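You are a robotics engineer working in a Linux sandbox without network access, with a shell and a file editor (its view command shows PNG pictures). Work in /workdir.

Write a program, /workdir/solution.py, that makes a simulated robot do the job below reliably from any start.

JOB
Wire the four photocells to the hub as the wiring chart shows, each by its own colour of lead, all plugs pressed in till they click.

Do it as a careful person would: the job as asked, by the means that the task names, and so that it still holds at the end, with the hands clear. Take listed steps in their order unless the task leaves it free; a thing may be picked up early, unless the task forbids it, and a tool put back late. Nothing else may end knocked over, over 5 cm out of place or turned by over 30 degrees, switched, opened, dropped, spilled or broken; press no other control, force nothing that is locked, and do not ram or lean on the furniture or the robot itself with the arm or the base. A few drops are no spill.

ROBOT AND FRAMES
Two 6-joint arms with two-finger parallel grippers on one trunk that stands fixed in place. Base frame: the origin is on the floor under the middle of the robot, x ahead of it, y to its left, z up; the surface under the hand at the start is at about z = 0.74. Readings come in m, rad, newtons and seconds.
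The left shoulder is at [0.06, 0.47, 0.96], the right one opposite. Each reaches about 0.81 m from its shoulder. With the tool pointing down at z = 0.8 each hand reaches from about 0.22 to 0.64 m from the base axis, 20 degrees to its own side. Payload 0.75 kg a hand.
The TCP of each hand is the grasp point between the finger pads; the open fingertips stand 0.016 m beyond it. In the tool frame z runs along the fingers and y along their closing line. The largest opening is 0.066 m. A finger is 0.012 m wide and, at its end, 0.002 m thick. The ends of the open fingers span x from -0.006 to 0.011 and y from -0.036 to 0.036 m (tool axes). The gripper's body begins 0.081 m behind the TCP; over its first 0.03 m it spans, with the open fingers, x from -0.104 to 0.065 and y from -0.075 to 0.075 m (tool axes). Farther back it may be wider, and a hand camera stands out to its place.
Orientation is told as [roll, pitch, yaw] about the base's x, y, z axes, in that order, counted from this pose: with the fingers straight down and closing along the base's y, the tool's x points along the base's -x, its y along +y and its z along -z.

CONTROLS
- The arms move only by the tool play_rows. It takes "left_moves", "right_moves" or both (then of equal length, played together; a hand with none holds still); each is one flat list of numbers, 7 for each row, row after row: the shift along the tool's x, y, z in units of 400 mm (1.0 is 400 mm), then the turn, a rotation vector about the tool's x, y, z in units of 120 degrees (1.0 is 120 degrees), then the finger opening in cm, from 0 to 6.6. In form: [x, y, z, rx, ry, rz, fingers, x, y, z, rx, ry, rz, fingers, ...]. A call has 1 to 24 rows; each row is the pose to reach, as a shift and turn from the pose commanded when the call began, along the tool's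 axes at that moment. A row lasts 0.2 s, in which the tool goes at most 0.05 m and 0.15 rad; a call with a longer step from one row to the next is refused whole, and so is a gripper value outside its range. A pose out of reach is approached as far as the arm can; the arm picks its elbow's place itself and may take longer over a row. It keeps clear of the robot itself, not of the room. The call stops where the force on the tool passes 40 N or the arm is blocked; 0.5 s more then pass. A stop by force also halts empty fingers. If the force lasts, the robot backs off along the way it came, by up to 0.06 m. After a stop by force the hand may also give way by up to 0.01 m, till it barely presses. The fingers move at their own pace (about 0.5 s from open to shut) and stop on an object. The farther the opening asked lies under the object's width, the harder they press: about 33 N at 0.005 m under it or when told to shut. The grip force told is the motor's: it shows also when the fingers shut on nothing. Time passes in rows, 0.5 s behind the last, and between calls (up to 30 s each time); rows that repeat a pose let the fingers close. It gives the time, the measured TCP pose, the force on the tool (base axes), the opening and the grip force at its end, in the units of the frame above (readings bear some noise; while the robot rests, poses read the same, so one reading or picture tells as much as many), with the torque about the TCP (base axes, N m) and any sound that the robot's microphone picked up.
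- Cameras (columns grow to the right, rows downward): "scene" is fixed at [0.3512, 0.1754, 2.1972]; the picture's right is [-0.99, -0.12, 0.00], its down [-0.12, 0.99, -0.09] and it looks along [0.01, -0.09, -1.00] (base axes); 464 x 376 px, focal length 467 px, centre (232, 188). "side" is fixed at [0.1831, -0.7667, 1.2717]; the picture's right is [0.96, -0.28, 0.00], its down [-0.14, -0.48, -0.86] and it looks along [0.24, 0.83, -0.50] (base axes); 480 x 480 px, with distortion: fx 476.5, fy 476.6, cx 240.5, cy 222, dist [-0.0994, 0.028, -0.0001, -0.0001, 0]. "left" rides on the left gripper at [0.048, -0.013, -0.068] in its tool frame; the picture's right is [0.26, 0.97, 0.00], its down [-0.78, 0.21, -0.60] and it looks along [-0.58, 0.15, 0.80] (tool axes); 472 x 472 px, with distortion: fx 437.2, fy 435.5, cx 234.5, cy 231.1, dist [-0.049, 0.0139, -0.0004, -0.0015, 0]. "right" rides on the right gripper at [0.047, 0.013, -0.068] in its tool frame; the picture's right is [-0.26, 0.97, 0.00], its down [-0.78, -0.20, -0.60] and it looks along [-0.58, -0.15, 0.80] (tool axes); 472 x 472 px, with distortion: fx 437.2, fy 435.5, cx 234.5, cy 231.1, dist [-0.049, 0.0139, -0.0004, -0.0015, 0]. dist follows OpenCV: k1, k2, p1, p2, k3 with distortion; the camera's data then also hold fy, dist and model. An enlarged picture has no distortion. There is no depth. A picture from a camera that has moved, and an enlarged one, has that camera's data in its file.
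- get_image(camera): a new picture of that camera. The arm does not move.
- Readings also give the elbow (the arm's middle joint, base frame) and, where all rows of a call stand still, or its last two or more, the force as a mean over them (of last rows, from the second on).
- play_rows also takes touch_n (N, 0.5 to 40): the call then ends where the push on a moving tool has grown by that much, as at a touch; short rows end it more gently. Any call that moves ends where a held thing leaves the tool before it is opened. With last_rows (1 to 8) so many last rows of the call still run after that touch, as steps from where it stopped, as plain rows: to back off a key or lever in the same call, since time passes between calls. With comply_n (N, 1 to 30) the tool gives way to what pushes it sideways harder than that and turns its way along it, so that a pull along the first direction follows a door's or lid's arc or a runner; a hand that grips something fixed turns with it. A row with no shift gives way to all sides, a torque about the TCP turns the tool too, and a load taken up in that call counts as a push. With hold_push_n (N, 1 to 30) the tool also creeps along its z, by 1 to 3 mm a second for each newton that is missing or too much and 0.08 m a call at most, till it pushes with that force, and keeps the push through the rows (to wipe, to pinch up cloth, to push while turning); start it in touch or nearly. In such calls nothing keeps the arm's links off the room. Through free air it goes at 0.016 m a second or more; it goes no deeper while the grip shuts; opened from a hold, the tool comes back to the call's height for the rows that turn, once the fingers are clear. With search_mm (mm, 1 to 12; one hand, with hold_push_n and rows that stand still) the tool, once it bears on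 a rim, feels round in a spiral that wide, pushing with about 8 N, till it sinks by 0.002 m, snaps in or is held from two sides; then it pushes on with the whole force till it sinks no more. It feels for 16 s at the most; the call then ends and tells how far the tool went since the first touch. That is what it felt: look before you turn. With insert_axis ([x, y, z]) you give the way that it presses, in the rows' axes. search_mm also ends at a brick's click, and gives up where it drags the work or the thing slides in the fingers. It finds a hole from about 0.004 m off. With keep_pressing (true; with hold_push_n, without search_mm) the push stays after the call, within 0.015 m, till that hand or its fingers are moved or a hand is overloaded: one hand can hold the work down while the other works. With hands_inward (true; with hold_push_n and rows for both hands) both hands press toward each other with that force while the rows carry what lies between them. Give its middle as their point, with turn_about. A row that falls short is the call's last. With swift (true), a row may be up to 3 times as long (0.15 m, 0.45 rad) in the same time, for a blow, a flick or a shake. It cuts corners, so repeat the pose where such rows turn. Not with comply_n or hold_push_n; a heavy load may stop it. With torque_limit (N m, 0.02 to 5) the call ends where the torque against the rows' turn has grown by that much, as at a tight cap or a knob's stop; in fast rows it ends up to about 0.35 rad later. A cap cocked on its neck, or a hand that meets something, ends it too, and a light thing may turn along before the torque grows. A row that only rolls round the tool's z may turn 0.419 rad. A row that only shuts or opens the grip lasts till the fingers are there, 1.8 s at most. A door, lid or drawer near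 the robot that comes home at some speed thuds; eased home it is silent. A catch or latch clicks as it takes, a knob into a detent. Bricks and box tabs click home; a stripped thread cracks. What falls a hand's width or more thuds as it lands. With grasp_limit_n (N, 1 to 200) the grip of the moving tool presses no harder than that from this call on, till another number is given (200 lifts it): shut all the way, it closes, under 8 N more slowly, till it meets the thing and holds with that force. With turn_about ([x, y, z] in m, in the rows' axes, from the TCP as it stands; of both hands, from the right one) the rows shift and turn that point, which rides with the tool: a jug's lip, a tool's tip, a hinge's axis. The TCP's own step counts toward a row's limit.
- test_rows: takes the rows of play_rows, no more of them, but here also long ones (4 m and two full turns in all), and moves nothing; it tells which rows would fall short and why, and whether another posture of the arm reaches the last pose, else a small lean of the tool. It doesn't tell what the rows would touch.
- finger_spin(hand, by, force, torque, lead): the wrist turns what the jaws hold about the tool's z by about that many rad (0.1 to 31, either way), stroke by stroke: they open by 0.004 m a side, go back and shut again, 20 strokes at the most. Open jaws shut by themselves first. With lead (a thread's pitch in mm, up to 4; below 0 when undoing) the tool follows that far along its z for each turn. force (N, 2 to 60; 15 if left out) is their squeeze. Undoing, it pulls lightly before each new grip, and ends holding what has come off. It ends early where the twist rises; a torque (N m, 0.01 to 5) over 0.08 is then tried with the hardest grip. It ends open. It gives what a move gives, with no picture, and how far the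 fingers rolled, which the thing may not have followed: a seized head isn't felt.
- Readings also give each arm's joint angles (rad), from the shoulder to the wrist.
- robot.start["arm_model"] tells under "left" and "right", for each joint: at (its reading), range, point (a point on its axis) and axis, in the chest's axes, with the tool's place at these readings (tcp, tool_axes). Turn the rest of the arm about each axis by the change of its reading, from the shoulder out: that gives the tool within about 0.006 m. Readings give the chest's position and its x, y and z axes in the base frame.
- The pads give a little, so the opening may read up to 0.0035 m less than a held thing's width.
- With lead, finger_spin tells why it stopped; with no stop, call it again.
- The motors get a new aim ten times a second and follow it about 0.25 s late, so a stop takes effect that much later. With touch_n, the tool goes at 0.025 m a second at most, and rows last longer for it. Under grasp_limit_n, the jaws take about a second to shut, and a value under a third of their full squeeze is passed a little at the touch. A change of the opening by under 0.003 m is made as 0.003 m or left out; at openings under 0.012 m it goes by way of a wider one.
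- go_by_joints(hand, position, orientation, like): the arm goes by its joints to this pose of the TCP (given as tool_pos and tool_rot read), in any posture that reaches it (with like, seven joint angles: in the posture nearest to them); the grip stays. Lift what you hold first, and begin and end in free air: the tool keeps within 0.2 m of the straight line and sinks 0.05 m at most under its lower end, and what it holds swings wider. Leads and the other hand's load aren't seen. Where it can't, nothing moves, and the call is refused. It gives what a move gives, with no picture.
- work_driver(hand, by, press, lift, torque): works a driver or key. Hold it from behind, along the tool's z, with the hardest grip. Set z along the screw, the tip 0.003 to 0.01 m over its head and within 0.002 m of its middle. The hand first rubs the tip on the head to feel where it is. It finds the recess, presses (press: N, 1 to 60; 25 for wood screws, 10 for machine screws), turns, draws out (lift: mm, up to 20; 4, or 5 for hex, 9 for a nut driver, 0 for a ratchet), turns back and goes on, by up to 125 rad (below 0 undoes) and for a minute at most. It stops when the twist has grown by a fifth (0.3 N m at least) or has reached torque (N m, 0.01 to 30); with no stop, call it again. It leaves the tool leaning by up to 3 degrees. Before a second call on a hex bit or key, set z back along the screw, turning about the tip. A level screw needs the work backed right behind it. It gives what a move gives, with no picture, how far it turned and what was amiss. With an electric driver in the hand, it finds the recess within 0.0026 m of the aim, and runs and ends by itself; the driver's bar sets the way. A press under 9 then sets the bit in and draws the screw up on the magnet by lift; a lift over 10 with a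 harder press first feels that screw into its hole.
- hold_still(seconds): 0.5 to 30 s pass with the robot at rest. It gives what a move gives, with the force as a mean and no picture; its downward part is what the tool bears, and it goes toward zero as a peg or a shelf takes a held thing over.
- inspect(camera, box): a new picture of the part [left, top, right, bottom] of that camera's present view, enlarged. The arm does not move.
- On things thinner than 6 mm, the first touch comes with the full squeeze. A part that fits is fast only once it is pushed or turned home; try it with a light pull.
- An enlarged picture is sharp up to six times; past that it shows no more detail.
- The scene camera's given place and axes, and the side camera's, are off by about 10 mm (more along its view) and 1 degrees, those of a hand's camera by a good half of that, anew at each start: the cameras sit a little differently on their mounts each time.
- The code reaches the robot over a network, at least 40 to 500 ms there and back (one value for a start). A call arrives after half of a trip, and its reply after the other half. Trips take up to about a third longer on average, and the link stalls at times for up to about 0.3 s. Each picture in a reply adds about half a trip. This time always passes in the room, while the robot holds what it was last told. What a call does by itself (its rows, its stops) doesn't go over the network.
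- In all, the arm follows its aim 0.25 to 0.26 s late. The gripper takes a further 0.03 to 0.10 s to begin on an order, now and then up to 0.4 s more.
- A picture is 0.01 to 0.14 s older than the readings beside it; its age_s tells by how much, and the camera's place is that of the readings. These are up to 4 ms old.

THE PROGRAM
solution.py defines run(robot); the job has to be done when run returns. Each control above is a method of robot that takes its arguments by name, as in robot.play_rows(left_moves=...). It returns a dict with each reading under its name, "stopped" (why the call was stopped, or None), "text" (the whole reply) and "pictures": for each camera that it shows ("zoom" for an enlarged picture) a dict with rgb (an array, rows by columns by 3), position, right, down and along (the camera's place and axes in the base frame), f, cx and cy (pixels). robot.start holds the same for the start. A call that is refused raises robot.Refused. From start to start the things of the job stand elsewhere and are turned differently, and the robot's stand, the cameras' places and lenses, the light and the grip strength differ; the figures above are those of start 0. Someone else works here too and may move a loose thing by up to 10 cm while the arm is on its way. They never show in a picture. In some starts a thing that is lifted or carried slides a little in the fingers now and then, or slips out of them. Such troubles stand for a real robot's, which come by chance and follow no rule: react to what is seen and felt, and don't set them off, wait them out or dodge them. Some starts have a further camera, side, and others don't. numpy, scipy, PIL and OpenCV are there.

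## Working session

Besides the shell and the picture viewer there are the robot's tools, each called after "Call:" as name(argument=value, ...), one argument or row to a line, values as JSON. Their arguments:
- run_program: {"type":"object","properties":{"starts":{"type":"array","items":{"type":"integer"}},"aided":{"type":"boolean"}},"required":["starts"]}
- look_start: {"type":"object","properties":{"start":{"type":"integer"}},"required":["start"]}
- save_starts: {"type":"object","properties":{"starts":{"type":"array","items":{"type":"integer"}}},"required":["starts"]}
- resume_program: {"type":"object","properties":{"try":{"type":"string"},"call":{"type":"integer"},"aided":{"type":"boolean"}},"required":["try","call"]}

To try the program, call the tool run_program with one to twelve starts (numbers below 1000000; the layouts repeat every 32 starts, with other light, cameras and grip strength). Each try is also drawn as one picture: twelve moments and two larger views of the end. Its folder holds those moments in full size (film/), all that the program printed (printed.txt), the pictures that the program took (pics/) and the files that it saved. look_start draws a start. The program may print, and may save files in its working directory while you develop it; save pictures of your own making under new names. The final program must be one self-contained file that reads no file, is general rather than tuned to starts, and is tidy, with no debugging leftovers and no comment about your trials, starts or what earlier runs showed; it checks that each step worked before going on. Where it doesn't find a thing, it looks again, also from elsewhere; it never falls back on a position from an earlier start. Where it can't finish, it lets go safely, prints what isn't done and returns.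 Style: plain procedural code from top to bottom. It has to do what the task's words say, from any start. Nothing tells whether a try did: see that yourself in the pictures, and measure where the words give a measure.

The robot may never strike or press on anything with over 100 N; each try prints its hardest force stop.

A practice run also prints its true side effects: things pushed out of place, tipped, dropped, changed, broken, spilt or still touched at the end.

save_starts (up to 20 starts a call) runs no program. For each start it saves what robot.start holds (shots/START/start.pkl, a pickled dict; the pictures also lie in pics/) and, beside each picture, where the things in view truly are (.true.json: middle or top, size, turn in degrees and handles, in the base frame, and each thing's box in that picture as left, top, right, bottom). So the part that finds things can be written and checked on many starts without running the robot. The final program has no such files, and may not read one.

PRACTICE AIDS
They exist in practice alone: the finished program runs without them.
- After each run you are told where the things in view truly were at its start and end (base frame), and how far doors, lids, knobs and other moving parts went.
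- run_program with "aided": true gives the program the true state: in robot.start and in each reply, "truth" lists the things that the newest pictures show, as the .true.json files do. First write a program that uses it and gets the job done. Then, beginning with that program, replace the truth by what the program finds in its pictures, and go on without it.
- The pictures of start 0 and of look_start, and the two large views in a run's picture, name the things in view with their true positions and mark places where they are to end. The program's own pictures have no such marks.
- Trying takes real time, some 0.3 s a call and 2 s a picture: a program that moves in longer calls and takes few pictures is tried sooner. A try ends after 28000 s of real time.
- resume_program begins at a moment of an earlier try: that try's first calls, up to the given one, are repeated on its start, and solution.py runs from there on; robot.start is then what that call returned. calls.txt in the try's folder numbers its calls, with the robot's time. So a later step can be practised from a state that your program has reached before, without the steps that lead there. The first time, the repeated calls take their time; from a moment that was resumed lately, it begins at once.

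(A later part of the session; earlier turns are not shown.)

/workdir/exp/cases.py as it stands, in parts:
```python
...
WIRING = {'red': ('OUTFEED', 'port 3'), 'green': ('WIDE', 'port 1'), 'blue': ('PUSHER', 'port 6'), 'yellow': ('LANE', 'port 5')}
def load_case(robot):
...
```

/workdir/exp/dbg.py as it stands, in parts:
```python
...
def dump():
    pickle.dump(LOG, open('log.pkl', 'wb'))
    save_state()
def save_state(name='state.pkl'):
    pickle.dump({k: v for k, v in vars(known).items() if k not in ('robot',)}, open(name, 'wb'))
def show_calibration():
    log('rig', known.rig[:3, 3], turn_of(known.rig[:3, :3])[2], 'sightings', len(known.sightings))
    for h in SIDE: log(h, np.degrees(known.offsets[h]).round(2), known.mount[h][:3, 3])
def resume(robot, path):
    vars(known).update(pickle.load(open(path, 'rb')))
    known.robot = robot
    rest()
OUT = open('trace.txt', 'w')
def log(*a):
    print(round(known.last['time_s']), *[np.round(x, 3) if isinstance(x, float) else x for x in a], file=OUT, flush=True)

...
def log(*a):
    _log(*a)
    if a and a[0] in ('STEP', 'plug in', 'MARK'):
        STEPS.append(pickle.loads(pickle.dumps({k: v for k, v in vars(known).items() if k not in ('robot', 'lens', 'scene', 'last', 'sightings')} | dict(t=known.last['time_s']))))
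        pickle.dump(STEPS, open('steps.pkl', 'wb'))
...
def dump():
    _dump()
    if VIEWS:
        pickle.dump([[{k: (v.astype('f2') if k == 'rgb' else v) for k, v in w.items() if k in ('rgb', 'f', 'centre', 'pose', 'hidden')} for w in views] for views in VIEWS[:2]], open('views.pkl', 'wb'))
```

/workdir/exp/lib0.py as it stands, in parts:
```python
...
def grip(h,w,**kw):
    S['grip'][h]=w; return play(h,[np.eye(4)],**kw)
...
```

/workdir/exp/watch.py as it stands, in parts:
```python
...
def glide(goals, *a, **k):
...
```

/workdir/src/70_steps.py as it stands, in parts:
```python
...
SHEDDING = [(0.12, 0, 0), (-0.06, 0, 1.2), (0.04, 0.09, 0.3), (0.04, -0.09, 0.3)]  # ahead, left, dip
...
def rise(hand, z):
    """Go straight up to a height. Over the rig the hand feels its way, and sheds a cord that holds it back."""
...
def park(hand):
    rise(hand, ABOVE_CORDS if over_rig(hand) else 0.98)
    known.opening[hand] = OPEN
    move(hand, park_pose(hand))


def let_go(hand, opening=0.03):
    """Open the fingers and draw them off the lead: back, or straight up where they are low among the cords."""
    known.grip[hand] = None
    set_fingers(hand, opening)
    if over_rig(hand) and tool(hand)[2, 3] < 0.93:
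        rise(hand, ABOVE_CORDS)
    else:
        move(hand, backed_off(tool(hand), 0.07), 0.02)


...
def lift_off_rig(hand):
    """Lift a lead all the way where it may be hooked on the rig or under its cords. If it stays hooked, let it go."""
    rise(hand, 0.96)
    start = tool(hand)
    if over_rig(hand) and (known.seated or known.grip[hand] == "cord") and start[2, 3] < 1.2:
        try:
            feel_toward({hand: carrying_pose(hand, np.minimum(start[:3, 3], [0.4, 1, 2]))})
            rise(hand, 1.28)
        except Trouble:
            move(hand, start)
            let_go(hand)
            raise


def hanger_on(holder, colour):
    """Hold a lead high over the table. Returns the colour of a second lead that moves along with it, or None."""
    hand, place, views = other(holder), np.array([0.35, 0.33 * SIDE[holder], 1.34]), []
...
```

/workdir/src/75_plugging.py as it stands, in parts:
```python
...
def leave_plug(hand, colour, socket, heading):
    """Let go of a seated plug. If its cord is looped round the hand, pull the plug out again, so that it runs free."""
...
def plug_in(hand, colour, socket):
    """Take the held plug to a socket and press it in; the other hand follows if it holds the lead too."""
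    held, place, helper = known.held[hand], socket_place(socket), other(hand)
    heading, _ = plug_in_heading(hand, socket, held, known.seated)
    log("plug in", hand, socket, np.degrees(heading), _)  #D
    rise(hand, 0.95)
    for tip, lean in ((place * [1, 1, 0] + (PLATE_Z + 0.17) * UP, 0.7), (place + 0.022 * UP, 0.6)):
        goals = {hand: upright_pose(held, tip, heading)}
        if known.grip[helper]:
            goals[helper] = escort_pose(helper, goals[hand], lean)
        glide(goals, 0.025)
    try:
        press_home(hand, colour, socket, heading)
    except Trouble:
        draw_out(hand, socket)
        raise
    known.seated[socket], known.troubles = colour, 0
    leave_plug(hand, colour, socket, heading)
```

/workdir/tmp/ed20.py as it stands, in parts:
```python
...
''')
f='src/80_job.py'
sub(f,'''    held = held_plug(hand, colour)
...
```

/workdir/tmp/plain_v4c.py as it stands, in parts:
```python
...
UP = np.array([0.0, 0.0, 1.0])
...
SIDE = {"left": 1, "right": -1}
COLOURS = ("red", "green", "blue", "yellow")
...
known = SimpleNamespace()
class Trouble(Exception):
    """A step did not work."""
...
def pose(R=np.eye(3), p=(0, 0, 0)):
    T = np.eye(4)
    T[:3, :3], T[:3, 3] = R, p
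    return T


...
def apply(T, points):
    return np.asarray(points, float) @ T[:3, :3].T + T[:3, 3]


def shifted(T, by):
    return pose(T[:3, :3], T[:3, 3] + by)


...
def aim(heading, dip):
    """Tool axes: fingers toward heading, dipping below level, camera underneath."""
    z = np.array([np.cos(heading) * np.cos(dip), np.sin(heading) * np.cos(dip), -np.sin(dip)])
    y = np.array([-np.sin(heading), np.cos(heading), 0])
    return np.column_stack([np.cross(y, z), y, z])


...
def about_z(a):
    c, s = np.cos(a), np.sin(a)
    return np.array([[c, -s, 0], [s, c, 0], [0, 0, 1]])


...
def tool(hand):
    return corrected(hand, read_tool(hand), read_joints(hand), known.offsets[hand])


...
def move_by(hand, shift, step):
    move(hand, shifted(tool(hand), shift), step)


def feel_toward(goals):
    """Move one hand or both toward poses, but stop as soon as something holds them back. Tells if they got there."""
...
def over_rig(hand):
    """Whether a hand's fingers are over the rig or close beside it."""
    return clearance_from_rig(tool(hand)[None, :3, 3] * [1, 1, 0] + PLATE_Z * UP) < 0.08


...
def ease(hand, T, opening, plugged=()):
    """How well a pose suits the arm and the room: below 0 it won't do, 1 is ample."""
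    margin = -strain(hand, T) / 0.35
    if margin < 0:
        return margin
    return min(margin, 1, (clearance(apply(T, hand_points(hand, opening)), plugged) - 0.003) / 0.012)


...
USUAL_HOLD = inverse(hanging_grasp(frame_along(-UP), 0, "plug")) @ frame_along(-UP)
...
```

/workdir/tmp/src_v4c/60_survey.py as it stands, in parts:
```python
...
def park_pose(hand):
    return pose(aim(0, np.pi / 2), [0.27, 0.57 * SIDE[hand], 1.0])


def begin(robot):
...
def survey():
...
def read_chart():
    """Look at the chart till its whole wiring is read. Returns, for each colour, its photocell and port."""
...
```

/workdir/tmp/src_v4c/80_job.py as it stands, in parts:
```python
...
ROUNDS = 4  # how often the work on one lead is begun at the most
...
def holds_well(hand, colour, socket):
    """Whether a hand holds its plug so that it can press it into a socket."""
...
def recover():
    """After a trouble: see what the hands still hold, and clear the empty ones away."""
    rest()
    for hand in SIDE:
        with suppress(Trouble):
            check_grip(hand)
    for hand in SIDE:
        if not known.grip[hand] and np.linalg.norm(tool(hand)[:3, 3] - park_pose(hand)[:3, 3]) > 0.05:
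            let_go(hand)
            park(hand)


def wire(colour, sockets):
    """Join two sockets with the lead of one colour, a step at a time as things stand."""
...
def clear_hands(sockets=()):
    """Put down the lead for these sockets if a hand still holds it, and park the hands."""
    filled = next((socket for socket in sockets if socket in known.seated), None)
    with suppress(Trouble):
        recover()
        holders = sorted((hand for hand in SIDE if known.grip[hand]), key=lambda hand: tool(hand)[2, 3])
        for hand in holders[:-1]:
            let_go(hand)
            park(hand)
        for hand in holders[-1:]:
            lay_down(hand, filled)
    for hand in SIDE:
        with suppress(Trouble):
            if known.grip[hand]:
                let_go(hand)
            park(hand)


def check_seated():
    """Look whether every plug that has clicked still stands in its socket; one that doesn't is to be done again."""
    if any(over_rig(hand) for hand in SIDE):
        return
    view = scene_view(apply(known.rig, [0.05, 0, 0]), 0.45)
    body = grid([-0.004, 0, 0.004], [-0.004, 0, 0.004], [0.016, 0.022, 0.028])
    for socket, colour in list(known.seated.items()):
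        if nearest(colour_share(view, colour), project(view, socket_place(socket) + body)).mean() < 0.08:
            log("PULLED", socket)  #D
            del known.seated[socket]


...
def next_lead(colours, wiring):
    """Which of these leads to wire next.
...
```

```bash
cd /workdir && sed -n 322,376p src/70_steps.py; cat src/00_head.py; cat exp/e31.py exp/e32.py exp/cases.py exp/watch.py exp/job.py; cat cs.sh tb.sh
```

```text
    It rolls on its own side with the fingers down, where the cord can't wind round them.
    """
    inward = -np.pi / 2 * SIDE[hand]
    side, over = np.array([0.36, 0.36 * SIDE[hand], 1.19]), aim(inward + np.pi, np.pi + 0.26)
    for T in (carrying_pose(hand, side + 0.14 * UP), pose(aim(inward, 1.2), side),
              pose(aim(inward + np.pi, np.pi - 1.2), side), pose(over, side + 0.2 * UP), pose(over, place)):
        carry(hand, T)
        TAG[0] = "turn"; scene_view(tool(hand)[:3, 3] - 0.15 * UP, 0.6); TAG[0] = ""  #D


def straighten(holder):
    """Draw the kinks out of a lead that hangs by one plug.

    The other hand shuts around the cord, which runs free in the gap behind the fingertips, and strokes down it
    till the far plug pulls at the holder.
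    """
    hand, top = other(holder), HANDOVER + 0.45 * UP
    park(hand)
    turn_over(holder, top)
    around = pose(aim(-np.pi / 2 * SIDE[hand], 0), top - [0, 0.028 * SIDE[hand], 0.09])
    for back in (0.22, 0.09, 0):
        move(hand, backed_off(around, back), 0.03 if back else 0.012)
        rest(1); snap(hand, tag="around")  #D
    set_fingers(hand, 0)
    snap(hand, tag="caged")  #D
    log("caged", 1e3 * width(hand))  #D
    move(hand, shifted(around, -0.13 * UP), 0.012)
    move(holder, pose(swing(tool(holder)[:3, :3] @ known.held[holder][:3, 2], UP) @ tool(holder)[:3, :3], top))
    slack, taut = tool(holder)[2, 3], False
    while not taut and tool(hand)[2, 3] > top[2] - 0.45:
        move_by(hand, -0.012 * UP, 0.006)
        taut = tool(holder)[2, 3] < slack - 0.003
        log("comb", round(top[2] - tool(hand)[2, 3], 3), 1e3 * (slack - tool(holder)[2, 3]), 1e3 * width(hand), known.last[hand + "_ft_force"], known.last[holder + "_ft_force"])  #D
        snap(hand, tag="comb")  #D
    move_by(hand, 0.03 * UP, 0.01)
    let_go(hand, OPEN)
    check_grip(holder)


def hang_out(hand, colour, drops):
    """The other hand holds its lead at one of these heights over this one, till a plug hangs in view.

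    Returns the plug's pose, or None, and this hand's heading.
    """
    holder, expected = other(hand), frame_along(-UP, HANDOVER)
    lift_off_rig(holder)
    carry(holder, carrying_pose(holder, np.array([0.33, tool(holder)[1, 3], HANDOVER[2] + drops[0]])))
    heading = wait_for_plug(hand, expected, 0.075, tool(holder))
    for drop in drops:
        carry(holder, carrying_pose(holder, HANDOVER + [-0.02, 0.03 * SIDE[holder], drop]))
        plug = still_plug(hand, colour, expected, 0.085, 0.006)
        if plug is not None:
            break
    return plug, heading
"""Wire the four photocells to the hub as the wiring chart shows."""

from collections import Counter
from contextlib import suppress
from types import SimpleNamespace

import cv2
import numpy as np
from scipy import ndimage
from scipy.optimize import least_squares
from scipy.spatial import KDTree
from scipy.spatial.transform import Rotation

UP = np.array([0.0, 0.0, 1.0])
FINGERS_DOWN = np.diag([-1.0, 1.0, -1.0])
TABLE_Z = 0.74
SIDE = {"left": 1, "right": -1}
COLOURS = ("red", "green", "blue", "yellow")

# What is known of the robot and the bench; filled in as the job goes on.
known = SimpleNamespace()


class Trouble(Exception):
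    """A step did not work."""
_play = play
def play(steps, **o):
    try: _play(steps, **o)
    finally:
        log('  rows', {h: len(r) for h, r in steps.items()}, 'q', np.degrees(read_joints('right')).round(1), known.last['right_ft_force'], known.last['left_ft_force'], tool('left')[:3, 3], known.last['stopped'])
def run(robot):
    resume(robot, '/workdir/runs/062_start1040/state0.pkl')
    known.seated = {'WIDE': 'green', 'port 1': 'green', 'PUSHER': 'blue', 'port 6': 'blue'}
    known.opening = {h: 0 for h in SIDE}; known.grip = {'left': 'neck', 'right': 'plug'}
    known.held = {'right': USUAL_HOLD, 'left': USUAL_HOLD}
    try:
        log(holds_well('right', 'red', 'OUTFEED'), known.held['right'])
        WATCH.on = True; WATCH.hand = 'right'; WATCH.eye = True
        heading, _ = plug_in_heading('right', 'OUTFEED', known.held['right'], known.seated)
        G = upright_pose(known.held['right'], socket_place('OUTFEED') + 0.022 * UP, heading)
        log('goal', G[:3, 3], np.degrees(joints_for('right', G) - known.offsets['right']).round(1))
        plug_in('right', 'red', 'OUTFEED')
    except Exception as e:
        import traceback; traceback.print_exc(file=OUT); print('CRASH', repr(e)); log(known.last['text'])
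    dump()
def run(robot):
    try:
        hand, colour, socket = load_case(robot)
        WATCH.on = True; views('start')
        try: leave_plug(hand, colour, socket, np.arctan2(*tool(hand)[1::-1, 2]))
        except Trouble as t: log('Trouble', t)
        WATCH.on = False
        if not over_rig(hand) or tool(hand)[2, 3] > 1.03: park(hand); log('FREE', dict(known.sounds).values())
        shot('end', 0.8)
    except Exception as e:
        import traceback; traceback.print_exc(file=OUT); print('CRASH', repr(e))
    dump()

CASES = {  # time: run, call, hand, socket
    526.9: ('061_start1048', 289, 'left', 'port 6'), 1186: ('061_start1039', 633, 'left', 'port 5'), 894: ('061_start1039', 465, 'left', 'port 3'),
    304.6: ('036_start12', 163, 'right', 'port 1'), 541.1: ('036_start12', 287, 'right', 'port 6'), 591.6: ('036_start16', 415, 'right', 'port 3'),
    553.5: ('036_start17', 303, 'left', 'port 3'), 784.5: ('036_start17', 430, 'left', 'port 6'), 1011.9: ('036_start17', 557, 'left', 'port 5'),
    1313.1: ('036_start19', 715, 'left', 'port 6'), 794.4: ('036_start21', 541, 'left', 'port 5'), 457.1: ('036_start23', 287, 'right', 'port 6'),
    681.4: ('036_start23', 419, 'right', 'port 3'), 403.5: ('036_start24', 284, 'left', 'port 6'), 1342.1: ('036_start24', 959, 'left', 'port 5'),
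    269.3: ('037_start4', 164, 'right', 'port 1'), 600.4: ('039_start36', 404, 'right', 'port 1'), 918.6: ('041_start74', 541, 'right', 'port 5'),
    821.4: ('057_start170', 499, 'right', 'port 1')}
WIRING = {'red': ('OUTFEED', 'port 3'), 'green': ('WIDE', 'port 1'), 'blue': ('PUSHER', 'port 6'), 'yellow': ('LANE', 'port 5')}
def load_case(robot):
    t = robot.start['time_s']; name, call, hand, socket = CASES[min(CASES, key=lambda k: abs(k - t))]
    colour = next(c for c in WIRING if socket in WIRING[c])
    known.deeper = dict.fromkeys(SIDE, 0); known.failures = Counter(); known.sounds = Counter()
    if name.startswith('061'):
        resume(robot, f'/workdir/runs/062{name[3:]}/state0.pkl')
        done = {289: ('green', 'blue'), 465: ('green', 'blue', 'red'), 633: ('green', 'blue', 'yellow')}[call]
        known.seated = {s: c for c in done for s in WIRING[c]}
        if call == 633: known.seated['OUTFEED'] = 'red'
        known.held = {hand: USUAL_HOLD}
    else:
        vars(known).update(pickle.load(open(f'/workdir/runs/{name}/state0.pkl', 'rb')))
        vars(known).update([s for s in pickle.load(open(f'/workdir/runs/{name}/steps.pkl', 'rb')) if s['t'] <= t][-1])
        known.robot = robot; known.sounds = Counter(); rest()
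        known.seated[socket] = colour
    known.grip = {hand: 'plug', other(hand): None}; known.opening = {hand: 0, other(hand): OPEN}; known.troubles = 0
    known.wound = {h: np.zeros(6) for h in SIDE}
    known.between = np.mean([socket_place(s) for s in WIRING[colour]], axis=0)
    WATCH.hand = hand; log('CASE', name, call, hand, socket, known.seated)
    return hand, colour, socket

WATCH = SimpleNamespace(on=False, hand='left', eye=False)
def views(tag):
    h = WATCH.hand
    TAG[0] = 'w ' + tag
    scene_view(tool(h)[:3, 3] - 0.04 * tool(h)[:3, 2] - 0.03 * UP, 0.36)
    if WATCH.eye: take(other(h))
    TAG[0] = ''
_glide = glide
def glide(goals, *a, **k):
    try: _glide(goals, *a, **k)
    except Trouble as t:
        log('STOP', str(t)[:90]); raise
    finally:
        if WATCH.on and WATCH.hand in goals:
            h = WATCH.hand; T = tool(h)
            log('at', T[:3, 3], 'head/dip', np.degrees([np.arctan2(T[1, 2], T[0, 2]), -np.arcsin(T[2, 2])]).round(), 'F', known.last[h + '_ft_force'], known.last.get('heard'))
            views('')
def watch_from(place, at):
    e = other(WATCH.hand); d = unit(np.array(at) - place)
    R = aim(np.arctan2(d[1], d[0]), -np.arcsin(d[2])) ; R = swing(R @ known.mount[e][:3, 2], d) @ R
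    T = pose(R, place - R @ known.mount[e][:3, 3]); log('eye strain', strain(e, T)); move(e, T); WATCH.eye = True
_run = run
def run(robot):
    try:
        _run(robot)
    except Exception as e:
        import traceback; traceback.print_exc(file=OUT); print('CRASH',repr(e))
    finally:
        dump()
#!/bin/sh
# cs.sh RUN... : story of shedding tests
for r in "$@"; do for d in runs/${r}_start*; do printf "%s " ${d#runs/}; grep -E "CASE|SHED|FELT|FREE|pop|Trouble|Error|passed its|blocked|UNPLUG" $d/trace.txt | sed -E "s/^[0-9]+ //; s/\{.*//; s/FELT \[\('[a-z]+', array\(\[ *[-0-9.]+ *, *[-0-9.]+ *, *([0-9.]{4}).*, *([0-9.]+) *\]\), \[.*/x\1>\2/; s/SHED //; s/ True//; s/, /,/g" | cut -c1-70 | tr '\n' ' '; echo; done; done
#!/bin/sh
# tb.sh RUN : troubles of each start of a run
for d in runs/$1_start*; do printf "%s: " ${d#runs/}; grep -E "INJECT|TROUBLE|FELT|no click|boot|ALL DONE|PULLED|Error|HEARD [^Ns]" $d/trace.txt | sed -E 's/\(the readings.*//; s/; the commanded.*//; s/ STOP None//' | cut -c1-110 | tr '\n' '|'; echo; done
```

```bash
cd /workdir && diff -r tmp/src_v4c src; cat src/60_survey.py | head -60; cat src/65_room.py
```

```text
diff -r tmp/src_v4c/70_steps.py src/70_steps.py
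6a7
> MID_FINGER = np.array([-0.015, 0, -0.03])
9,12c10,42
< def rise(hand, z):
<     """Go straight up to a height. Over the rig the hand feels its way, and shakes off a cord that holds it back."""
<     def goal():
<         return shifted(tool(hand), (z - tool(hand)[2, 3]) * UP)
---
> def feel_up(hand, z):
>     return feel_toward({hand: shifted(tool(hand), (z - tool(hand)[2, 3]) * UP)})
> 
> 
> def shed_cord(hand, z):
>     """Get a hand that a cord holds back up to a height. If no way works, it goes back the way it came.
> 
>     Going ahead with level fingers frees the camera; tipping them down lets a cord slide off a finger.
>     """
>     camera, heading = known.mount[hand][:3, 3], np.arctan2(*tool(hand)[1::-1, 2])
>     slack, trail = apply(tool(hand), camera) - 0.03 * UP, []
>     for ahead, left, dip in SHEDDING:
>         R = aim(heading, dip)
>         T = pose(R, slack + about_z(heading) @ [ahead, left, 0] - R @ camera)
>         if ease(hand, T, known.opening[hand], known.seated) <= 0:
>             continue
>         log("SHED", (ahead, left, dip))  #D
>         move_by(hand, (slack - apply(tool(hand), camera)) * UP, 0.01)
>         trail.append(tool(hand))
>         feel_toward({hand: T})
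>         z = max(z, tool(hand)[2, 3] + 0.08)
>         if feel_up(hand, z):
>             return
>         R = aim(heading, 1.2)
>         T = pose(R, apply(tool(hand), MID_FINGER) - 0.005 * UP - R @ MID_FINGER)
>         if dip < 1 and ease(hand, T, known.opening[hand], known.seated) > 0:
>             log("SHED", "tip")  #D
>             if feel_toward({hand: T}) and feel_up(hand, z):
>                 return
>     for T in trail[::-1]:
>         feel_toward({hand: T})
>     raise Trouble(f"a cord holds the {hand} hand back")
> 
13a44,45
> def rise(hand, z):
>     """Go straight up to a height. Over the rig the hand feels its way, and sheds a cord that holds it back."""
17,30c49,51
<         move(hand, goal())
<     elif not feel_toward({hand: goal()}):
<         camera, heading = known.mount[hand][:3, 3], np.arctan2(*tool(hand)[1::-1, 2])
<         slack = apply(tool(hand), camera) - 0.03 * UP
<         for ahead, left, dip in SHEDDING:
<             R = aim(heading, dip)
<             T = pose(R, slack + about_z(heading) @ [ahead, left, 0] - R @ camera)
<             if ease(hand, T, known.opening[hand], known.seated) > 0:
<                 move_by(hand, (slack - apply(tool(hand), camera)) * UP, 0.01)
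<                 feel_toward({hand: T})
<                 z = max(z, tool(hand)[2, 3] + 0.08)
<                 if feel_toward({hand: goal()}):
<                     return
<         raise Trouble(f"a cord holds the {hand} hand back")
---
>         move_by(hand, (z - tool(hand)[2, 3]) * UP, 0.036)
>     elif not feel_up(hand, z):
>         shed_cord(hand, z)
494,504c515,522
< def unplug(hand, colour, socket):
<     """Pull a plug out of its socket again."""
<     plugged = [name for name in known.seated if name != socket]
<     plug = frame_along(-UP, socket_place(socket) + PLUG_FACE * UP)
<     grasp = hanging_grasp(plug, plug_in_heading(hand, socket, USUAL_HOLD, plugged)[0], "plug")
<     known.opening[hand] = 0.026
<     move(hand, backed_off(grasp, 0.05, 0.1))
<     move(hand, backed_off(grasp, 0.04))
<     move(hand, backed_off(grasp, 0.01), 0.01)
<     settle(hand, grasp)
<     close_on(hand, plug, "plug")
---
> def seated_plug(socket):
>     return frame_along(-UP, socket_place(socket) + PLUG_FACE * UP)
> 
> 
> def pull_out(hand, colour, socket, heading):
>     """Shut the fingers, which stand around a seated plug, and pull it out."""
>     settle(hand, hanging_grasp(seated_plug(socket), heading, "plug"))
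>     close_on(hand, seated_plug(socket), "plug")
510a529,539
> 
> 
> def unplug(hand, colour, socket):
>     """Go to a seated plug and pull it out of its socket again."""
>     heading, _ = plug_in_heading(hand, socket, USUAL_HOLD, [name for name in known.seated if name != socket])
>     grasp = hanging_grasp(seated_plug(socket), heading, "plug")
>     known.opening[hand] = 0.026
>     move(hand, backed_off(grasp, 0.05, 0.1))
>     move(hand, backed_off(grasp, 0.04))
>     move(hand, backed_off(grasp, 0.01), 0.01)
>     pull_out(hand, colour, socket, heading)
diff -r tmp/src_v4c/75_plugging.py src/75_plugging.py
121a122,136
> def leave_plug(hand, colour, socket, heading):
>     """Let go of a seated plug. If its cord is looped round the hand, pull the plug out again, so that it runs free."""
>     known.grip[hand] = None
>     set_fingers(hand, 0.024)
>     if feel_up(hand, ABOVE_CORDS):
>         return
>     log("UNPLUG")  #D
>     feel_toward({hand: hanging_grasp(seated_plug(socket), heading, "plug")})
>     pull_out(hand, colour, socket, heading)
>     feel_up(hand, tool(hand)[2, 3] + 0.025)
>     let_go(hand, OPEN)
>     feel_toward({hand: park_pose(hand)})
>     raise Trouble(f"the cord was looped round the {hand} hand")
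> 
> 
139c154
<     let_go(hand, 0.024)
---
>     leave_plug(hand, colour, socket, heading)


# ---------------------------------------------------------------- getting to know the bench

OPEN, EMPTY = 0.066, 0.0003  # the widest opening, and the most that fingers read when shut on nothing


def park_pose(hand):
    return pose(aim(0, np.pi / 2), [0.27, 0.57 * SIDE[hand], 1.0])


def begin(robot):
    known.robot, known.last = robot, robot.start
    known.opening = {hand: OPEN for hand in SIDE}
    known.offsets = {hand: np.zeros(6) for hand in SIDE}
    known.wound = {hand: np.zeros(6) for hand in SIDE}
    known.balance = {name: grey_balance(picture["rgb"]) for name, picture in robot.start["pictures"].items()}
    known.finger_mount, known.sightings, known.calibration = {}, [], np.zeros(28)
    known.lens = {name: as_view(picture) for name, picture in robot.start["pictures"].items()}
    known.scene_error, known.rig, known.chart = pose(), None, None
    known.grip, known.held, known.deeper = dict.fromkeys(SIDE), {}, dict.fromkeys(SIDE, 0)
    known.seated, known.sounds = {}, Counter()
    known.tried, known.failures, known.troubles = {colour: [] for colour in COLOURS}, Counter(), 0


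def find_mounts():
    """Park the hands, and find each hand's camera from how it sees the open fingers on the way."""
    views = {hand: [as_view(known.robot.start["pictures"][hand])] for hand in SIDE}
    nominal = {hand: inverse(read_tool(hand)) @ views[hand][0]["pose"] for hand in SIDE}
    for shift in ([0.1, 0, 0], [0.05, 0, -0.08], [0, 0, 0]):
        glide({hand: shifted(park_pose(hand), shift) for hand in SIDE})
        for hand in SIDE:
            views[hand].append(as_view(take(hand)))
    for hand in SIDE:
        known.finger_mount[hand], share = fit_mount(views[hand], nominal[hand], width(hand))
        if share < 0.5:
            raise Trouble(f"the {hand} camera does not show its fingers")
    known.mount = dict(known.finger_mount)


def find_rig():
    """Find roughly where the rig stands, with the scene camera or else with a hand's."""
    middle = np.array([0.37, 0, PLATE_Z])
    for camera in ("scene", *SIDE):
        if camera == "scene":
            view = scene_view(middle + [0.05, 0, 0], 0.75)
        else:
            move(camera, pose(aim(-0.3 * SIDE[camera], 1.75), [0.26, 0.1 * SIDE[camera], 1.1]))
            view = hand_view(camera)
            move(camera, park_pose(camera))
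        rig, share = rig_from_above(view, pose(p=middle), 0.25)
        log("rig", camera, rig[:3, 3], share)  #D
        if share > 0.3:
            known.rig = known.rig_guess = pose(about_z(turn_of(rig[:3, :3])[2]), [*rig[:2, 3], PLATE_Z])
            return
    raise Trouble("the rig is not in view")


def align_scene():
    """Correct the scene camera's pose by where it shows the rig."""


# ---------------------------------------------------------------- room for the hand

def box_points(low, high, spacing=0.012):
    return grid(*[np.linspace(a, b, int((b - a) / spacing) + 2) for a, b in zip(low, high)])


# The gripper without its fingers, in the tool frame: rail, motor and wrist, bracket.
GRIPPER = np.r_[box_points([-0.026, -0.075, -0.111], [0.026, 0.075, -0.081]),
                box_points([-0.03, -0.035, -0.22], [0.03, 0.035, -0.111], 0.025),
                box_points([-0.1045, -0.021, -0.115], [-0.03, 0.021, -0.0957], 0.015)]
BRACKET = np.array([-0.1045, 0, -0.0957])
CAMERA_BODY = box_points([-0.012, -0.012, -0.022], [0.012, 0.012, 0])

# Hub, photocells with their rail, and plate, as boxes in the rig's frame.
RIG_BOXES = [([-0.034, -0.125, 0], [0.015, 0.125, 0.027]), ([-0.008, -0.103, 0], [0.008, 0.103, 0.038]),
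             ([0.098, -0.15, 0], [0.158, 0.15, 0.05]), ([-0.048, -0.154, -0.008], [0.16, 0.154, 0])] + [
    ([x - 0.009, y - 0.009, 0], [x + 0.009, y + 0.009, z]) for x, y, z in CELLS]
PLATFORM = ([-0.5, -0.7, 0.77], [0.187, 0.7, 0.832])


def hand_points(hand, opening):
    """Points all over a hand, in the tool frame."""
    fingers = [[x, s * (opening / 2 + 0.002 + 0.446 * min(back, 0.05) * out), 0.016 - back]
               for back in np.arange(0, 0.09, 0.01) for s in (1, -1) for out in (0, 1)
               for x in (-0.002 - 0.351 * back, 0.008 + 0.2 * back)]
    return np.r_[GRIPPER, apply(known.mount[hand], CAMERA_BODY), fingers]


def box_distance(points, low, high):
    beyond = np.maximum(low - points, points - high)
    return np.min(np.linalg.norm(np.maximum(beyond, 0), axis=-1) + np.minimum(beyond.max(-1), 0))


def clearance_from_rig(points, plugged=()):
    if known.rig is None:
        return np.inf
    boxes = RIG_BOXES + [(SOCKETS[name] - [0.006, 0.006, 0], SOCKETS[name] + [0.006, 0.006, 0.048]) for name in plugged]
    on_rig = apply(inverse(known.rig), points)
    return min(box_distance(on_rig, *box) for box in boxes)


def clearance_from_chart(points):
    return np.inf if known.chart is None else box_distance(apply(inverse(known.chart), points), *CHART_BOX)


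def clearance(points, plugged=()):
    """The least distance of points from the rig, the plugs in it, the chart and the robot's platform."""
    return min(clearance_from_rig(points, plugged), clearance_from_chart(points), box_distance(points, *PLATFORM))


def over_rig(hand):
    """Whether a hand's fingers are over the rig or close beside it."""
    return clearance_from_rig(tool(hand)[None, :3, 3] * [1, 1, 0] + PLATE_Z * UP) < 0.08


def hands_gap(poses):
    """The least distance between the two hands at these poses."""
    left, right = [apply(poses[hand], hand_points(hand, known.opening[hand])) for hand in SIDE]
    return KDTree(left).query(right)[0].min()


def ease(hand, T, opening, plugged=()):
    """How well a pose suits the arm and the room: below 0 it won't do, 1 is ample."""
    margin = -strain(hand, T) / 0.35
    if margin < 0:
        return margin
    return min(margin, 1, (clearance(apply(T, hand_points(hand, opening)), plugged) - 0.003) / 0.012)


# ---------------------------------------------------------------- poses for taking and plugging

FINGERTIPS = np.array([[-0.002, 0, 0.016], [0.008, 0, 0.016]])
HANDOVER = np.array([0.32, 0, 0.975])
PRESSES = (4, 8, 11, 14, 17, 20, 22, 24, 26)  # newtons; under more, a plug slides in the fingers

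# A lead is held by a plug, by its neck (the cord just behind a plug) or anywhere on its cord.
# For each: how far behind the place's middle, how far past it the fingertips reach, and the fingers' lean.
GRIPS = {"plug": (0.004, 0.008, np.radians(38.5)),
         "neck": (0, 0.012, np.radians(15)),
         "cord": (0, 0.012, np.radians(15))}
# The leans that may be used on the table, the best first.
LEANS = {"plug": np.radians([34, 28]), "neck": np.radians([15, 0, 30]), "cord": np.radians([15, 0, 30])}


def grasp_pose(place, axis, R, depth):
    """The tool pose with axes R in which the fingertips reach that deep past a place on a plug or cord."""
    inward = unit(R[:, 2] - (R[:, 2] @ axis) * axis)
    corner = max(FINGERTIPS @ R.T, key=lambda c: c @ inward)
    return pose(R, place + depth * inward - corner)


def is_raised(place):
    return place[2, 3] > PLATE_Z


def lying_grasp(place, grip, lean):
    """The tool pose for a lying plug or cord, with the camera on the side to which its z points."""
    axis = place[:3, 2]
    R = aim(np.arctan2(-axis[1], -axis[0]), np.pi / 2 + lean)
    depth = min(0.008, clearance_from_rig(place[None, :3, 3])) if is_raised(place) else place[2, 3] - TABLE_Z
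    return grasp_pose(place[:3, 3] - GRIPS[grip][0] * axis, axis, R, depth)


def neck_over(plug):
    """Where the cord runs upright over a hanging plug; a kink, from which a plug hangs askew, is to lie below."""
    askew = np.clip((angle_between(plug[:3, 2], -UP) - 0.2) / 0.4, 0, 1)
    return frame_along(-UP, plug[:3, 3] + (NECK + 0.03 * askew) * UP - 0.02 * plug[:3, 2] * [1, 1, 0])


def hanging_grasp(place, heading, grip):
    """The tool pose for a plug or a neck whose z points more or less down."""
    behind, depth, lean = GRIPS[grip]
    axis = place[:3, 2]
    R = swing(-UP, axis) @ aim(heading, lean)
    R = R @ about_y(min(0, np.radians(56) + np.arcsin(R[2, 2])))
    if -np.arcsin(R[2, 2]) > np.radians(41):  # the bracket would meet the cord: let it pass beside it
        forward, left, _ = about_z(np.arctan2(R[1, 2], R[0, 2])).T
        aside = R @ BRACKET @ left
        R = turn(-np.copysign(max(0, 0.038 - abs(aside)), aside) / 0.14 * forward) @ R
    return grasp_pose(place[:3, 3] - behind * axis, axis, R, depth)


USUAL_HOLD = inverse(hanging_grasp(frame_along(-UP), 0, "plug")) @ frame_along(-UP)


def upright_pose(held, tip, heading):
    """The tool pose in which the held plug points down with its tip at a place."""
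    R = aim(heading, np.pi / 2 - np.arctan2(held[0, 2], held[2, 2]))
    R = swing(R @ held[:3, 2], -UP) @ R
    return pose(R, tip - R @ apply(held, PLUG_TIP * UP))


def best_heading(hand, rate, inward=0.6):
    """The heading that rates best, with a liking for one turned that far inward, and its rating."""
    rated = [(heading, rate(heading)) for heading in np.radians(np.arange(-110, 111, 5))]
    return max(rated, key=lambda r: r[1] - 0.2 * abs(r[0] + inward * SIDE[hand]))


def room_to_press(hand, held, home, opening, plugged):
    """How well a pose suits pressing the held plug home (as ease tells).

    To press, the arm is asked well past that pose, and it won't be asked into the robot's own platform.
    """
    q = joints_for(hand, home) - known.offsets[hand]
    asked = tool_at(hand, q + PRESSES[-1] * per_newton(hand, q, apply(held, PLUG_TIP * UP)))
    return min(ease(hand, home, opening, plugged),
               0.5 + box_distance(apply(asked, hand_points(hand, opening)), *PLATFORM) / 0.025)


def plug_in_heading(hand, socket, held, plugged):
    """The best heading for pressing a held plug into a socket, with the camera clear of cords, and its rating."""
    def rate(heading):
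        home = upright_pose(held, socket_place(socket) - 0.01 * UP, heading)
        camera = apply(home, line_of_sight[0])
        return min(room_to_press(hand, held, home, 0.024, plugged), -strain(hand, shifted(home, 0.1 * UP)) / 0.25,
                   clearance(apply(home, line_of_sight), plugged) / 0.012,
                   (joints_for(hand, home)[2] - 0.8) / 0.6,  # a stretched arm presses askew
                   *[0.3 + 7 * np.hypot(*(camera - socket_place(name))[:2]) for name in plugged])

    line_of_sight = np.linspace(known.mount[hand][:3, 3], apply(held, -0.01 * UP), 12)[:-3]
    return best_heading(hand, rate)


def carrying_pose(hand, place):
    """The tool pose in which a hand holds a lead out at a place for the other hand."""
    def at(heading):
        return pose(aim(heading, GRIPS["neck"][2]), place)

    bearing = abs(np.arctan2(*(place - shoulder(hand))[1::-1]))
    return at(best_heading(hand, lambda h: min(1, -strain(hand, at(h)) / 0.35), max(1.2, bearing + 0.35))[0])


def escort_pose(hand, plugging, lean):
    """The pose for the hand that holds one end while the other hand, at a pose, holds the other end's plug.

    It keeps ahead of that hand, lean off the vertical, so that the cord can't catch behind the gripper.
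    """
    plug, heading = apply(plugging, known.held[other(hand)][:3, 3]), np.arctan2(*plugging[1::-1, 2])
    poses = {aside: carrying_pose(hand, plug + 0.28 * about_z(heading + aside * SIDE[hand]) @ about_y(lean) @ UP)
             for aside in np.radians([0, 20, 40, 60, 80])}
    wish = np.clip(np.radians(60) + heading * -SIDE[hand], 0.3, 1.0)
    return poses[max(poses, key=lambda aside: min(0.6, ease(hand, poses[aside], 0)) - 0.3 * abs(aside - wish))]
```

```bash
cd /workdir && for r in 057 058 059; do ./tb.sh $r; done | cut -c1-420; grep -c . runs/061_start*/printed.txt; cat exp/dbg.py
```

```text
057_start164: 900 ALL DONE|
057_start166: 492 no click [ 1.9822 -4.0219 -0.982 ]|527 no click [-0.2617  1.1241 -7.2865]|603 no click [ 1.8435 -2.5222 -1.2457]|618 no click [ 2.2301 -4.4893 -1.3105]|1073 ALL DONE|
057_start170: 322 TROUBLE the green plug does not show between the fingers|438 TROUBLE stopped in row 5 (right hand): the arm was blocked|504 HEARD pop|831 FELT [('right', array([0.4466, 0.0151, 0.941 ]), array([0.453 , 0.0215, 1.06  ]), [0.8, 0.7, -1.1])]|1583 ALL DONE|
057_start171: 915 ALL DONE|
057_start176: 1130 ALL DONE|
057_start179: 1092 ALL DONE|
057_start184: 1018 no click [ 1.5844 -3.4291 -1.0271]|1062 ALL DONE|
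057_start187: 1109 ALL DONE|
057_start190: 980 ALL DONE|
057_start191: 878 ALL DONE|
058_start160: 1168 ALL DONE|
058_start161: 999 ALL DONE|
058_start162: 961 ALL DONE|
058_start163: 1095 ALL DONE|
058_start165: 1097 ALL DONE|
058_start167: 996 ALL DONE|
058_start168: 1062 ALL DONE|
058_start169: 847 TROUBLE the hanging yellow plug is out of sight|952 ALL DONE|
058_start172: 909 ALL DONE|
058_start173: 899 ALL DONE|
058_start174: 936 ALL DONE|
059_start175: 949 TROUBLE the left hand holds the cord instead of the plug|971 TROUBLE no yellow plug hangs in view|1086 HEARD pop|1427 ALL DONE|
059_start177: 984 ALL DONE|
059_start178: 682 no click [ 0.7423  5.0373 -0.8589]|907 no click [ 0.2299  0.4883 -8.524 ]|1016 ALL DONE|
059_start180: 923 ALL DONE|
059_start181: 533 no click [ 0.7023 -2.8291 -8.0721]|1076 no click [ -4.9773   5.5698 -19.1841]|1127 ALL DONE|
059_start182: 1122 ALL DONE|
059_start183: 963 ALL DONE|
059_start185: 250 TROUBLE no blue plug hangs in view|313 TROUBLE the blue lead is no longer where it was|405 HEARD pop|1114 no click [ 0.8662  0.8148 -6.7419]|1522 ALL DONE|
059_start186: 408 no click [ 1.5868  4.2125 -0.7446]|424 no click [ 0.7689  1.7464 -1.3558]|441 no click [ 3.449   3.7808 -1.1621]|457 no click [-2.2625 -0.7588 -0.869 ]|474 no click [ 0.1138  3.7105 -0.4558]|1031 ALL DONE|
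059_start188: 946 ALL DONE|
059_start189: 608 no click [ 1.9849  2.4487 -0.3347]|947 ALL DONE|
runs/061_start1030/printed.txt:1
runs/061_start1033/printed.txt:1
runs/061_start1034/printed.txt:1
runs/061_start1039/printed.txt:2
runs/061_start1040/printed.txt:5
runs/061_start1041/printed.txt:3
runs/061_start1048/printed.txt:18
runs/061_start1050/printed.txt:1
runs/061_start1053/printed.txt:1
runs/061_start1054/printed.txt:1
runs/061_start1055/printed.txt:4


# ======== development helpers (not part of the final program)
import pickle, time, os
np.set_printoptions(precision=4, suppress=True, linewidth=200)
LOG = []
def truth(name, r=None):
    return [t for t in (r or known.last).get('truth', []) if t['name'] == name]
def true_plugs(c, r=None):
    out = []
    for t in truth(c + ' plug', r):
        yaw, tilt = np.radians([t.get('yaw', 0), t.get('tilt', 0)])
        out.append((np.array(t['centre']), t.get('yaw'), t.get('tilt')))
    return out
def say(h, tag=''):
    r = known.last; T = tool(h)
    print(tag, r['time_s'], T[:3, 3], 'z', T[:3, 2].round(3), 'F', r[h + '_ft_force'], 'w', r[h + '_width'], r[h + '_grip_force'], r['stopped'] or '')
def extra(r=None):
    r = r or known.last
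    log('   ', {k: v for k, v in r.items() if k not in ('text', 'truth', 'pictures', 'time_s', 'stopped') and not k.startswith(('left_', 'right_', 'chest')) and 'joints allow' not in k})
def snap(cam, box=None, tag=''):
    r = known.robot.inspect(camera=cam, box=[int(b) for b in box]) if box is not None else known.robot.get_image(camera=cam)
    p = r['pictures']['zoom' if box is not None else cam]
    LOG.append(dict(cam=cam, tag=tag, pic=p, truth=r.get('truth'), tool={h: tool(h) for h in SIDE}, width={h: width(h) for h in SIDE}))
    return r
def around(cam, X, size, tag=''):
    c = known.cams[cam]; d = np.array(X) - c['position']; z = d @ c['along']
    u = c['cx'] + c['f'] * (d @ c['right']) / z; v = c['cy'] + c['f'] * (d @ c['down']) / z
    H, W = c['rgb'].shape[:2]
    u = np.clip(u, size / 2, W - size / 2); v = np.clip(v, size / 2, H - size / 2)
    return snap(cam, [u - size / 2, v - size / 2, u + size / 2, v + size / 2], tag)
def dump():
    pickle.dump(LOG, open('log.pkl', 'wb'))
    save_state()
def save_state(name='state.pkl'):
    pickle.dump({k: v for k, v in vars(known).items() if k not in ('robot',)}, open(name, 'wb'))
def show_calibration():
    log('rig', known.rig[:3, 3], turn_of(known.rig[:3, :3])[2], 'sightings', len(known.sightings))
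    for h in SIDE: log(h, np.degrees(known.offsets[h]).round(2), known.mount[h][:3, 3])
def resume(robot, path):
    vars(known).update(pickle.load(open(path, 'rb')))
    known.robot = robot
    rest()
OUT = open('trace.txt', 'w')
def log(*a):
    print(round(known.last['time_s']), *[np.round(x, 3) if isinstance(x, float) else x for x in a], file=OUT, flush=True)

TAG = ['']
_take = take
def take(camera, box=None):
    p = _take(camera, box)
    LOG.append(dict(cam=camera, tag=TAG[0], pic=dict(p, rgb=cv2.imencode('.jpg', p['rgb'], [cv2.IMWRITE_JPEG_QUALITY, 90, cv2.IMWRITE_JPEG_SAMPLING_FACTOR, cv2.IMWRITE_JPEG_SAMPLING_FACTOR_444])[1]), t=known.last['time_s'], tool={h: tool(h) for h in SIDE},
                    width={h: width(h) for h in SIDE}, held=dict(getattr(known, 'held', {})), seated=dict(known.seated)))
    return p
def snap(cam, tag=''):
    TAG[0]=tag; take(cam); TAG[0]=''
def look(h,place,tag):
    u=np.clip(project(dict(known.lens[h],pose=tool(h)@known.mount[h]),place+0.006*UP),80,390)
    TAG[0]='look '+tag; take(h,[*(u-80),*(u+80)]); TAG[0]=''
def shot(tag,span=0.45):
    TAG[0]='shot '+tag; scene_view(apply(known.rig,[0.05,0,0]),span); TAG[0]=''

STEPS = []
_log = log
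def log(*a):
    _log(*a)
    if a and a[0] in ('STEP', 'plug in', 'MARK'):
        STEPS.append(pickle.loads(pickle.dumps({k: v for k, v in vars(known).items() if k not in ('robot', 'lens', 'scene', 'last', 'sightings')} | dict(t=known.last['time_s']))))
        pickle.dump(STEPS, open('steps.pkl', 'wb'))
def resume_step(robot, run):
    """state0.pkl plus the last step's state before the moment resumed"""
    vars(known).update(pickle.load(open(f'/workdir/runs/{run}/state0.pkl', 'rb')))
    known.robot = robot; r = robot.hold_still(seconds=0.5)
    vars(known).update([s for s in pickle.load(open(f'/workdir/runs/{run}/steps.pkl', 'rb')) if s['t'] <= r['time_s']][-1])
    keep(r); save_state('state0.pkl')

VIEWS = []
_dump = dump
def dump():
    _dump()
    if VIEWS:
        pickle.dump([[{k: (v.astype('f2') if k == 'rgb' else v) for k, v in w.items() if k in ('rgb', 'f', 'centre', 'pose', 'hidden')} for w in views] for views in VIEWS[:2]], open('views.pkl', 'wb'))
```

```bash
cd /workdir && cat > tmp/ed23.py <<'EOF'
import re
def sub(path, old, new):
    s = open(path).read(); assert s.count(old) == 1, (path, old, s.count(old)); open(path, 'w').write(s.replace(old, new))
p = 'src/70_steps.py'
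s = open(p).read()
a, b = s.index('MID_FINGER = '), s.index('def rise(hand, z)')
s = s[:a] + '''

def feel_up(hand, z):
    return feel_toward({hand: shifted(tool(hand), (z - tool(hand)[2, 3]) * UP)})


def shed_cord(hand, z):
    """Get a hand that a cord holds back up to a height.

    Going ahead with level fingers frees the camera; tipping them down lets a cord slide off a finger.
    """
    camera, heading = known.mount[hand][:3, 3], np.arctan2(*tool(hand)[1::-1, 2])
    slack = apply(tool(hand), camera) - 0.03 * UP
    for ahead, left, dip in SHEDDING:
        R = aim(heading, dip)
        T = pose(R, slack + about_z(heading) @ [ahead, left, 0] - R @ camera)
        if ease(hand, T, known.opening[hand], known.seated) > 0:
            log("SHED", (ahead, left, dip))  #D
            move_by(hand, (slack - apply(tool(hand), camera)) * UP, 0.01)
            feel_toward({hand: T})
            z = max(z, tool(hand)[2, 3] + 0.08)
            if feel_up(hand, z):
                return
    raise Trouble(f"a cord holds the {hand} hand back")


''' + s[b:]
open(p, 'w').write(s)

sub(p, '''def let_go(hand, opening=0.03):''', '''def is_parked(hand):
    return np.linalg.norm(tool(hand)[:3, 3] - park_pose(hand)[:3, 3]) < 0.05


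def let_go(hand, opening=0.03):''')

sub('src/75_plugging.py', '''        glide(goals, 0.025)
''', '''        glide(goals, 0.025)
        log("glide miss", 1e3 * np.linalg.norm(tool(hand)[:3, 3] - goals[hand][:3, 3]))  #D
        if known.grip[helper] and np.linalg.norm(tool(hand)[:3, 3] - goals[hand][:3, 3]) > 0.025:
            let_go(hand)
            raise Trouble("the cord has caught on a gripper")
''')

p = 'src/80_job.py'
sub(p, '''        if not known.grip[hand] and np.linalg.norm(tool(hand)[:3, 3] - park_pose(hand)[:3, 3]) > 0.05:''',
 '''        if not known.grip[hand] and not is_parked(hand):''')
sub(p, '''    """Put down the lead for these sockets if a hand still holds it, and park the hands."""''',
 '''    """Put down the lead for these sockets if a hand still holds it, and park the hands. Tells if both got there."""''')
sub(p, '''                let_go(hand)
            park(hand)


def check_seated():''', '''                let_go(hand)
            park(hand)
    return all(is_parked(hand) for hand in SIDE)


def check_seated():''')
sub(p, '''    if any(over_rig(hand) for hand in SIDE):
        return
    view = scene''', '''    view = scene''')
s = open(p).read()
s = s[:s.index('def run(robot)')] + '''def unwired(wiring):
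    return [colour for colour in COLOURS if not known.seated.keys() >= set(wiring[colour])]


def wire_all(wiring):
    """Wire one lead after the other; a lead that gives trouble is begun again, later if need be."""
    rounds = Counter()
    while True:
        check_seated()
        fewest = min([rounds[colour] for colour in unwired(wiring)], default=ROUNDS)
        if fewest == ROUNDS:
            return
        colour = next_lead([colour for colour in unwired(wiring) if rounds[colour] // 2 == fewest // 2], wiring)
        rounds[colour] += 1
        try:
            wire(colour, wiring[colour])
        except Trouble as trouble:
            print(f"The {colour} lead is put down again: {trouble}.")
        if not any(clear_hands(wiring[colour]) for _ in range(3)):
            print("Not done: a hand is caught and can't be drawn clear of the rig.")
            return


def run(robot):
    begin(robot)
    try:
        survey()
        wiring = read_chart()
    except Trouble as trouble:
        clear_hands()
        print(f"Nothing is wired: {trouble}.")
        return
    show_calibration(); save_state("state0.pkl")  #D
    wire_all(wiring)
    for colour in unwired(wiring):
        print(f"Not done: the {colour} lead from {wiring[colour][0]} to {wiring[colour][1]}.")
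    if not unwired(wiring):
        log("ALL DONE")  #D
        print("All four photocells are wired; each plug clicked home.")
'''
open(p, 'w').write(s)
EOF
python tmp/ed23.py && ./build.sh && python lint.py; cat src/60_survey.py | sed -n 60,140p
```

```text
2104 solution.py
shadows frame_along z
shadows frame_along x
shadows aim y
shadows aim z
shadows on_level z
shadows rig_outline y
shadows rig_outline k
shadows rig_outline z
shadows rig_outline x
shadows calibrate x
shadows chart_outline k
shadows plug_outline z
shadows close_outline z
shadows read_chart y
shadows hand_points x
shadows feel_up z
shadows shed_cord z
shadows rise z
shadows table_views y
shadows find_lead y
shadows find_lead x
shadows draw_off z
shadows place_to_lay z
shadows fitness k
{'rig_guess': 2, 'lens': 2}
    """Correct the scene camera's pose by where it shows the rig."""
    view = scene_view(apply(known.rig, [0.05, 0, 0]), 0.45)
    rig, _ = rig_from_above(view, known.rig, 0.07)
    rig, share = fit_outline(view, rig_outline_for(view), rig, [0.01, 0.01, 0.02, 0.01, 0.01, 0.05], (3, 2, 2))
    log("scene", rig[:3, 3] - known.rig[:3, 3], share)  #D
    if share > 0.4:
        known.scene_error = known.rig @ inverse(rig)
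        known.scene["pose"] = known.scene_error @ known.scene["pose"]


def sight_rig(hand, wide):
    """Look at the rig with a hand's camera and improve the calibration. Tells whether it was seen."""
    view = hand_view(hand)
    T, share = rig_from_near(view, known.rig, wide)
    if share < 0.5:
        return False
    note_sighting(hand, view, T)
    calibrate()
    return True


def sighting_pose(hand, heading, dip, back, up):
    """A pose from which a hand sees the rig; tipped back till the elbow is bent, as a stretched arm reads less true."""
    for tip in np.arange(0, 0.55, 0.05):
        T = pose(aim(heading, dip - tip), apply(known.rig, [0.05, 0, up]) - about_z(heading) @ [back + tip * up, 0, 0])
        if joints_for(hand, T)[2] > 0.8:
            break
    return T


def survey_rig(hand):
    """Look at the rig from several postures, which shows the errors of the arm's readings."""
    seen = 0
    for heading, dip, back, up in ((0.3, 1.57, 0.15, 0.22), (0.9, 1.57, 0.08, 0.19), (1.2, 0.9, 0.2, 0.15),
                                   (0.8, 1.1, 0.16, 0.15), (0.2, 0.9, 0.15, 0.14), (0.1, 1.2, 0.1, 0.2)):
        move(hand, sighting_pose(hand, -heading * SIDE[hand], dip, back, up))
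        rest()
        seen += sight_rig(hand, wide=seen < 2)
    move(hand, park_pose(hand))
    if seen < 3:
        raise Trouble(f"the {hand} camera does not find the rig")


def survey():
    find_mounts()
    picture = take("scene")
    known.balance["scene"] = grey_balance(picture["rgb"])
    known.scene = as_view(picture, known.balance["scene"])
    find_rig()
    for hand in SIDE:
        survey_rig(hand)
    align_scene()


def read_chart():
    """Look at the chart till its whole wiring is read. Returns, for each colour, its photocell and port."""
    colours = {}
    for hand, sideways in [(hand, y) for y in (0, 0.12, -0.12, 0.24, -0.24) for hand in SIDE]:
        middle = apply(known.rig, [0.3, 0, 0]) if known.chart is None else apply(known.chart, [0.15, 0, 0])
        place = apply(known.rig, [-0.1, 0, 0.15]) + [0, 0.3 * (middle[1] - known.rig[1, 3]), 0]
        heading = np.arctan2(middle[1] + sideways - place[1], middle[0] - place[0])
        T = pose(aim(heading - 0.15 * SIDE[hand], 0.95), place)
        if ease(hand, T, OPEN) < 0:
            continue
        move(hand, T)
        view = hand_view(hand)
        chart, share = find_chart(view)
        move(hand, park_pose(hand))
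        if share > 0.6:
            known.chart = chart
            colours.update(drawn_colours(view, chart))
        if wiring_from(colours):
            return wiring_from(colours)
    raise Trouble("the chart can't be read")
```

```bash
cd /workdir && sed -i 's/for _ in range(3)):\n            print("Not done: a hand/XX/' src/80_job.py && python - <<'EOF'
p='/workdir/src/80_job.py'
s=open(p).read()
s=s.replace("if not any(clear_hands(wiring[colour]) for _ in range(3)):","if not any(clear_hands(wiring[colour]) for _ in range(2)):")
open(p,'w').write(s)
EOF
cat > exp/e33.py <<'EOF'
def run(robot):
    """go on with the whole job from a release (cases.py) or from 061_start1040 call 440"""
    global first_end_step, second_end_step, next_lead, check_seated
    real = first_end_step, second_end_step, next_lead, check_seated
    try:
        if robot.start['time_s'] > 700 and abs(robot.start['time_s'] - T1040) < 3:
            resume(robot, '/workdir/runs/062_start1040/state0.pkl')
            known.deeper = dict.fromkeys(SIDE, 0); known.failures = Counter(); known.sounds = Counter()
            known.seated = {'WIDE': 'green', 'port 1': 'green', 'PUSHER': 'blue', 'port 6': 'blue'}
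            known.opening = {h: 0 for h in SIDE}; known.grip = {'left': 'neck', 'right': 'plug'}
            known.held = {'right': USUAL_HOLD, 'left': USUAL_HOLD}
            colour = 'red'
            def action():
                log(holds_well('right', 'red', 'OUTFEED')); plug_in('right', 'red', 'OUTFEED')
        else:
            hand, colour, socket = load_case(robot)
            del known.seated[socket]
            def action():
                known.seated[socket] = colour
                leave_plug(hand, colour, socket, np.arctan2(*tool(hand)[1::-1, 2]))
        def once(*a):
            global first_end_step, second_end_step, next_lead, check_seated
            first_end_step, second_end_step, next_lead, check_seated = real
            action()
        first_end_step = second_end_step = once
        next_lead = lambda *a: colour
        check_seated = lambda: None
        wire_all(WIRING)
        log('ALL DONE' if not unwired(WIRING) else 'NOT DONE')
    except Exception as e:
        import traceback; traceback.print_exc(file=OUT); print('CRASH', repr(e))
    dump()
EOF
sed -n 440,442p runs/061_start1040/calls.txt | cut -c1-100; ls runs | tail -5
```

```text
440 782.1 s play_rows
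441 782.7 s inspect
442 787.6 s play_rows
067_start1039
068_start1048
069_start1039
070_start1048
071_start1039
```

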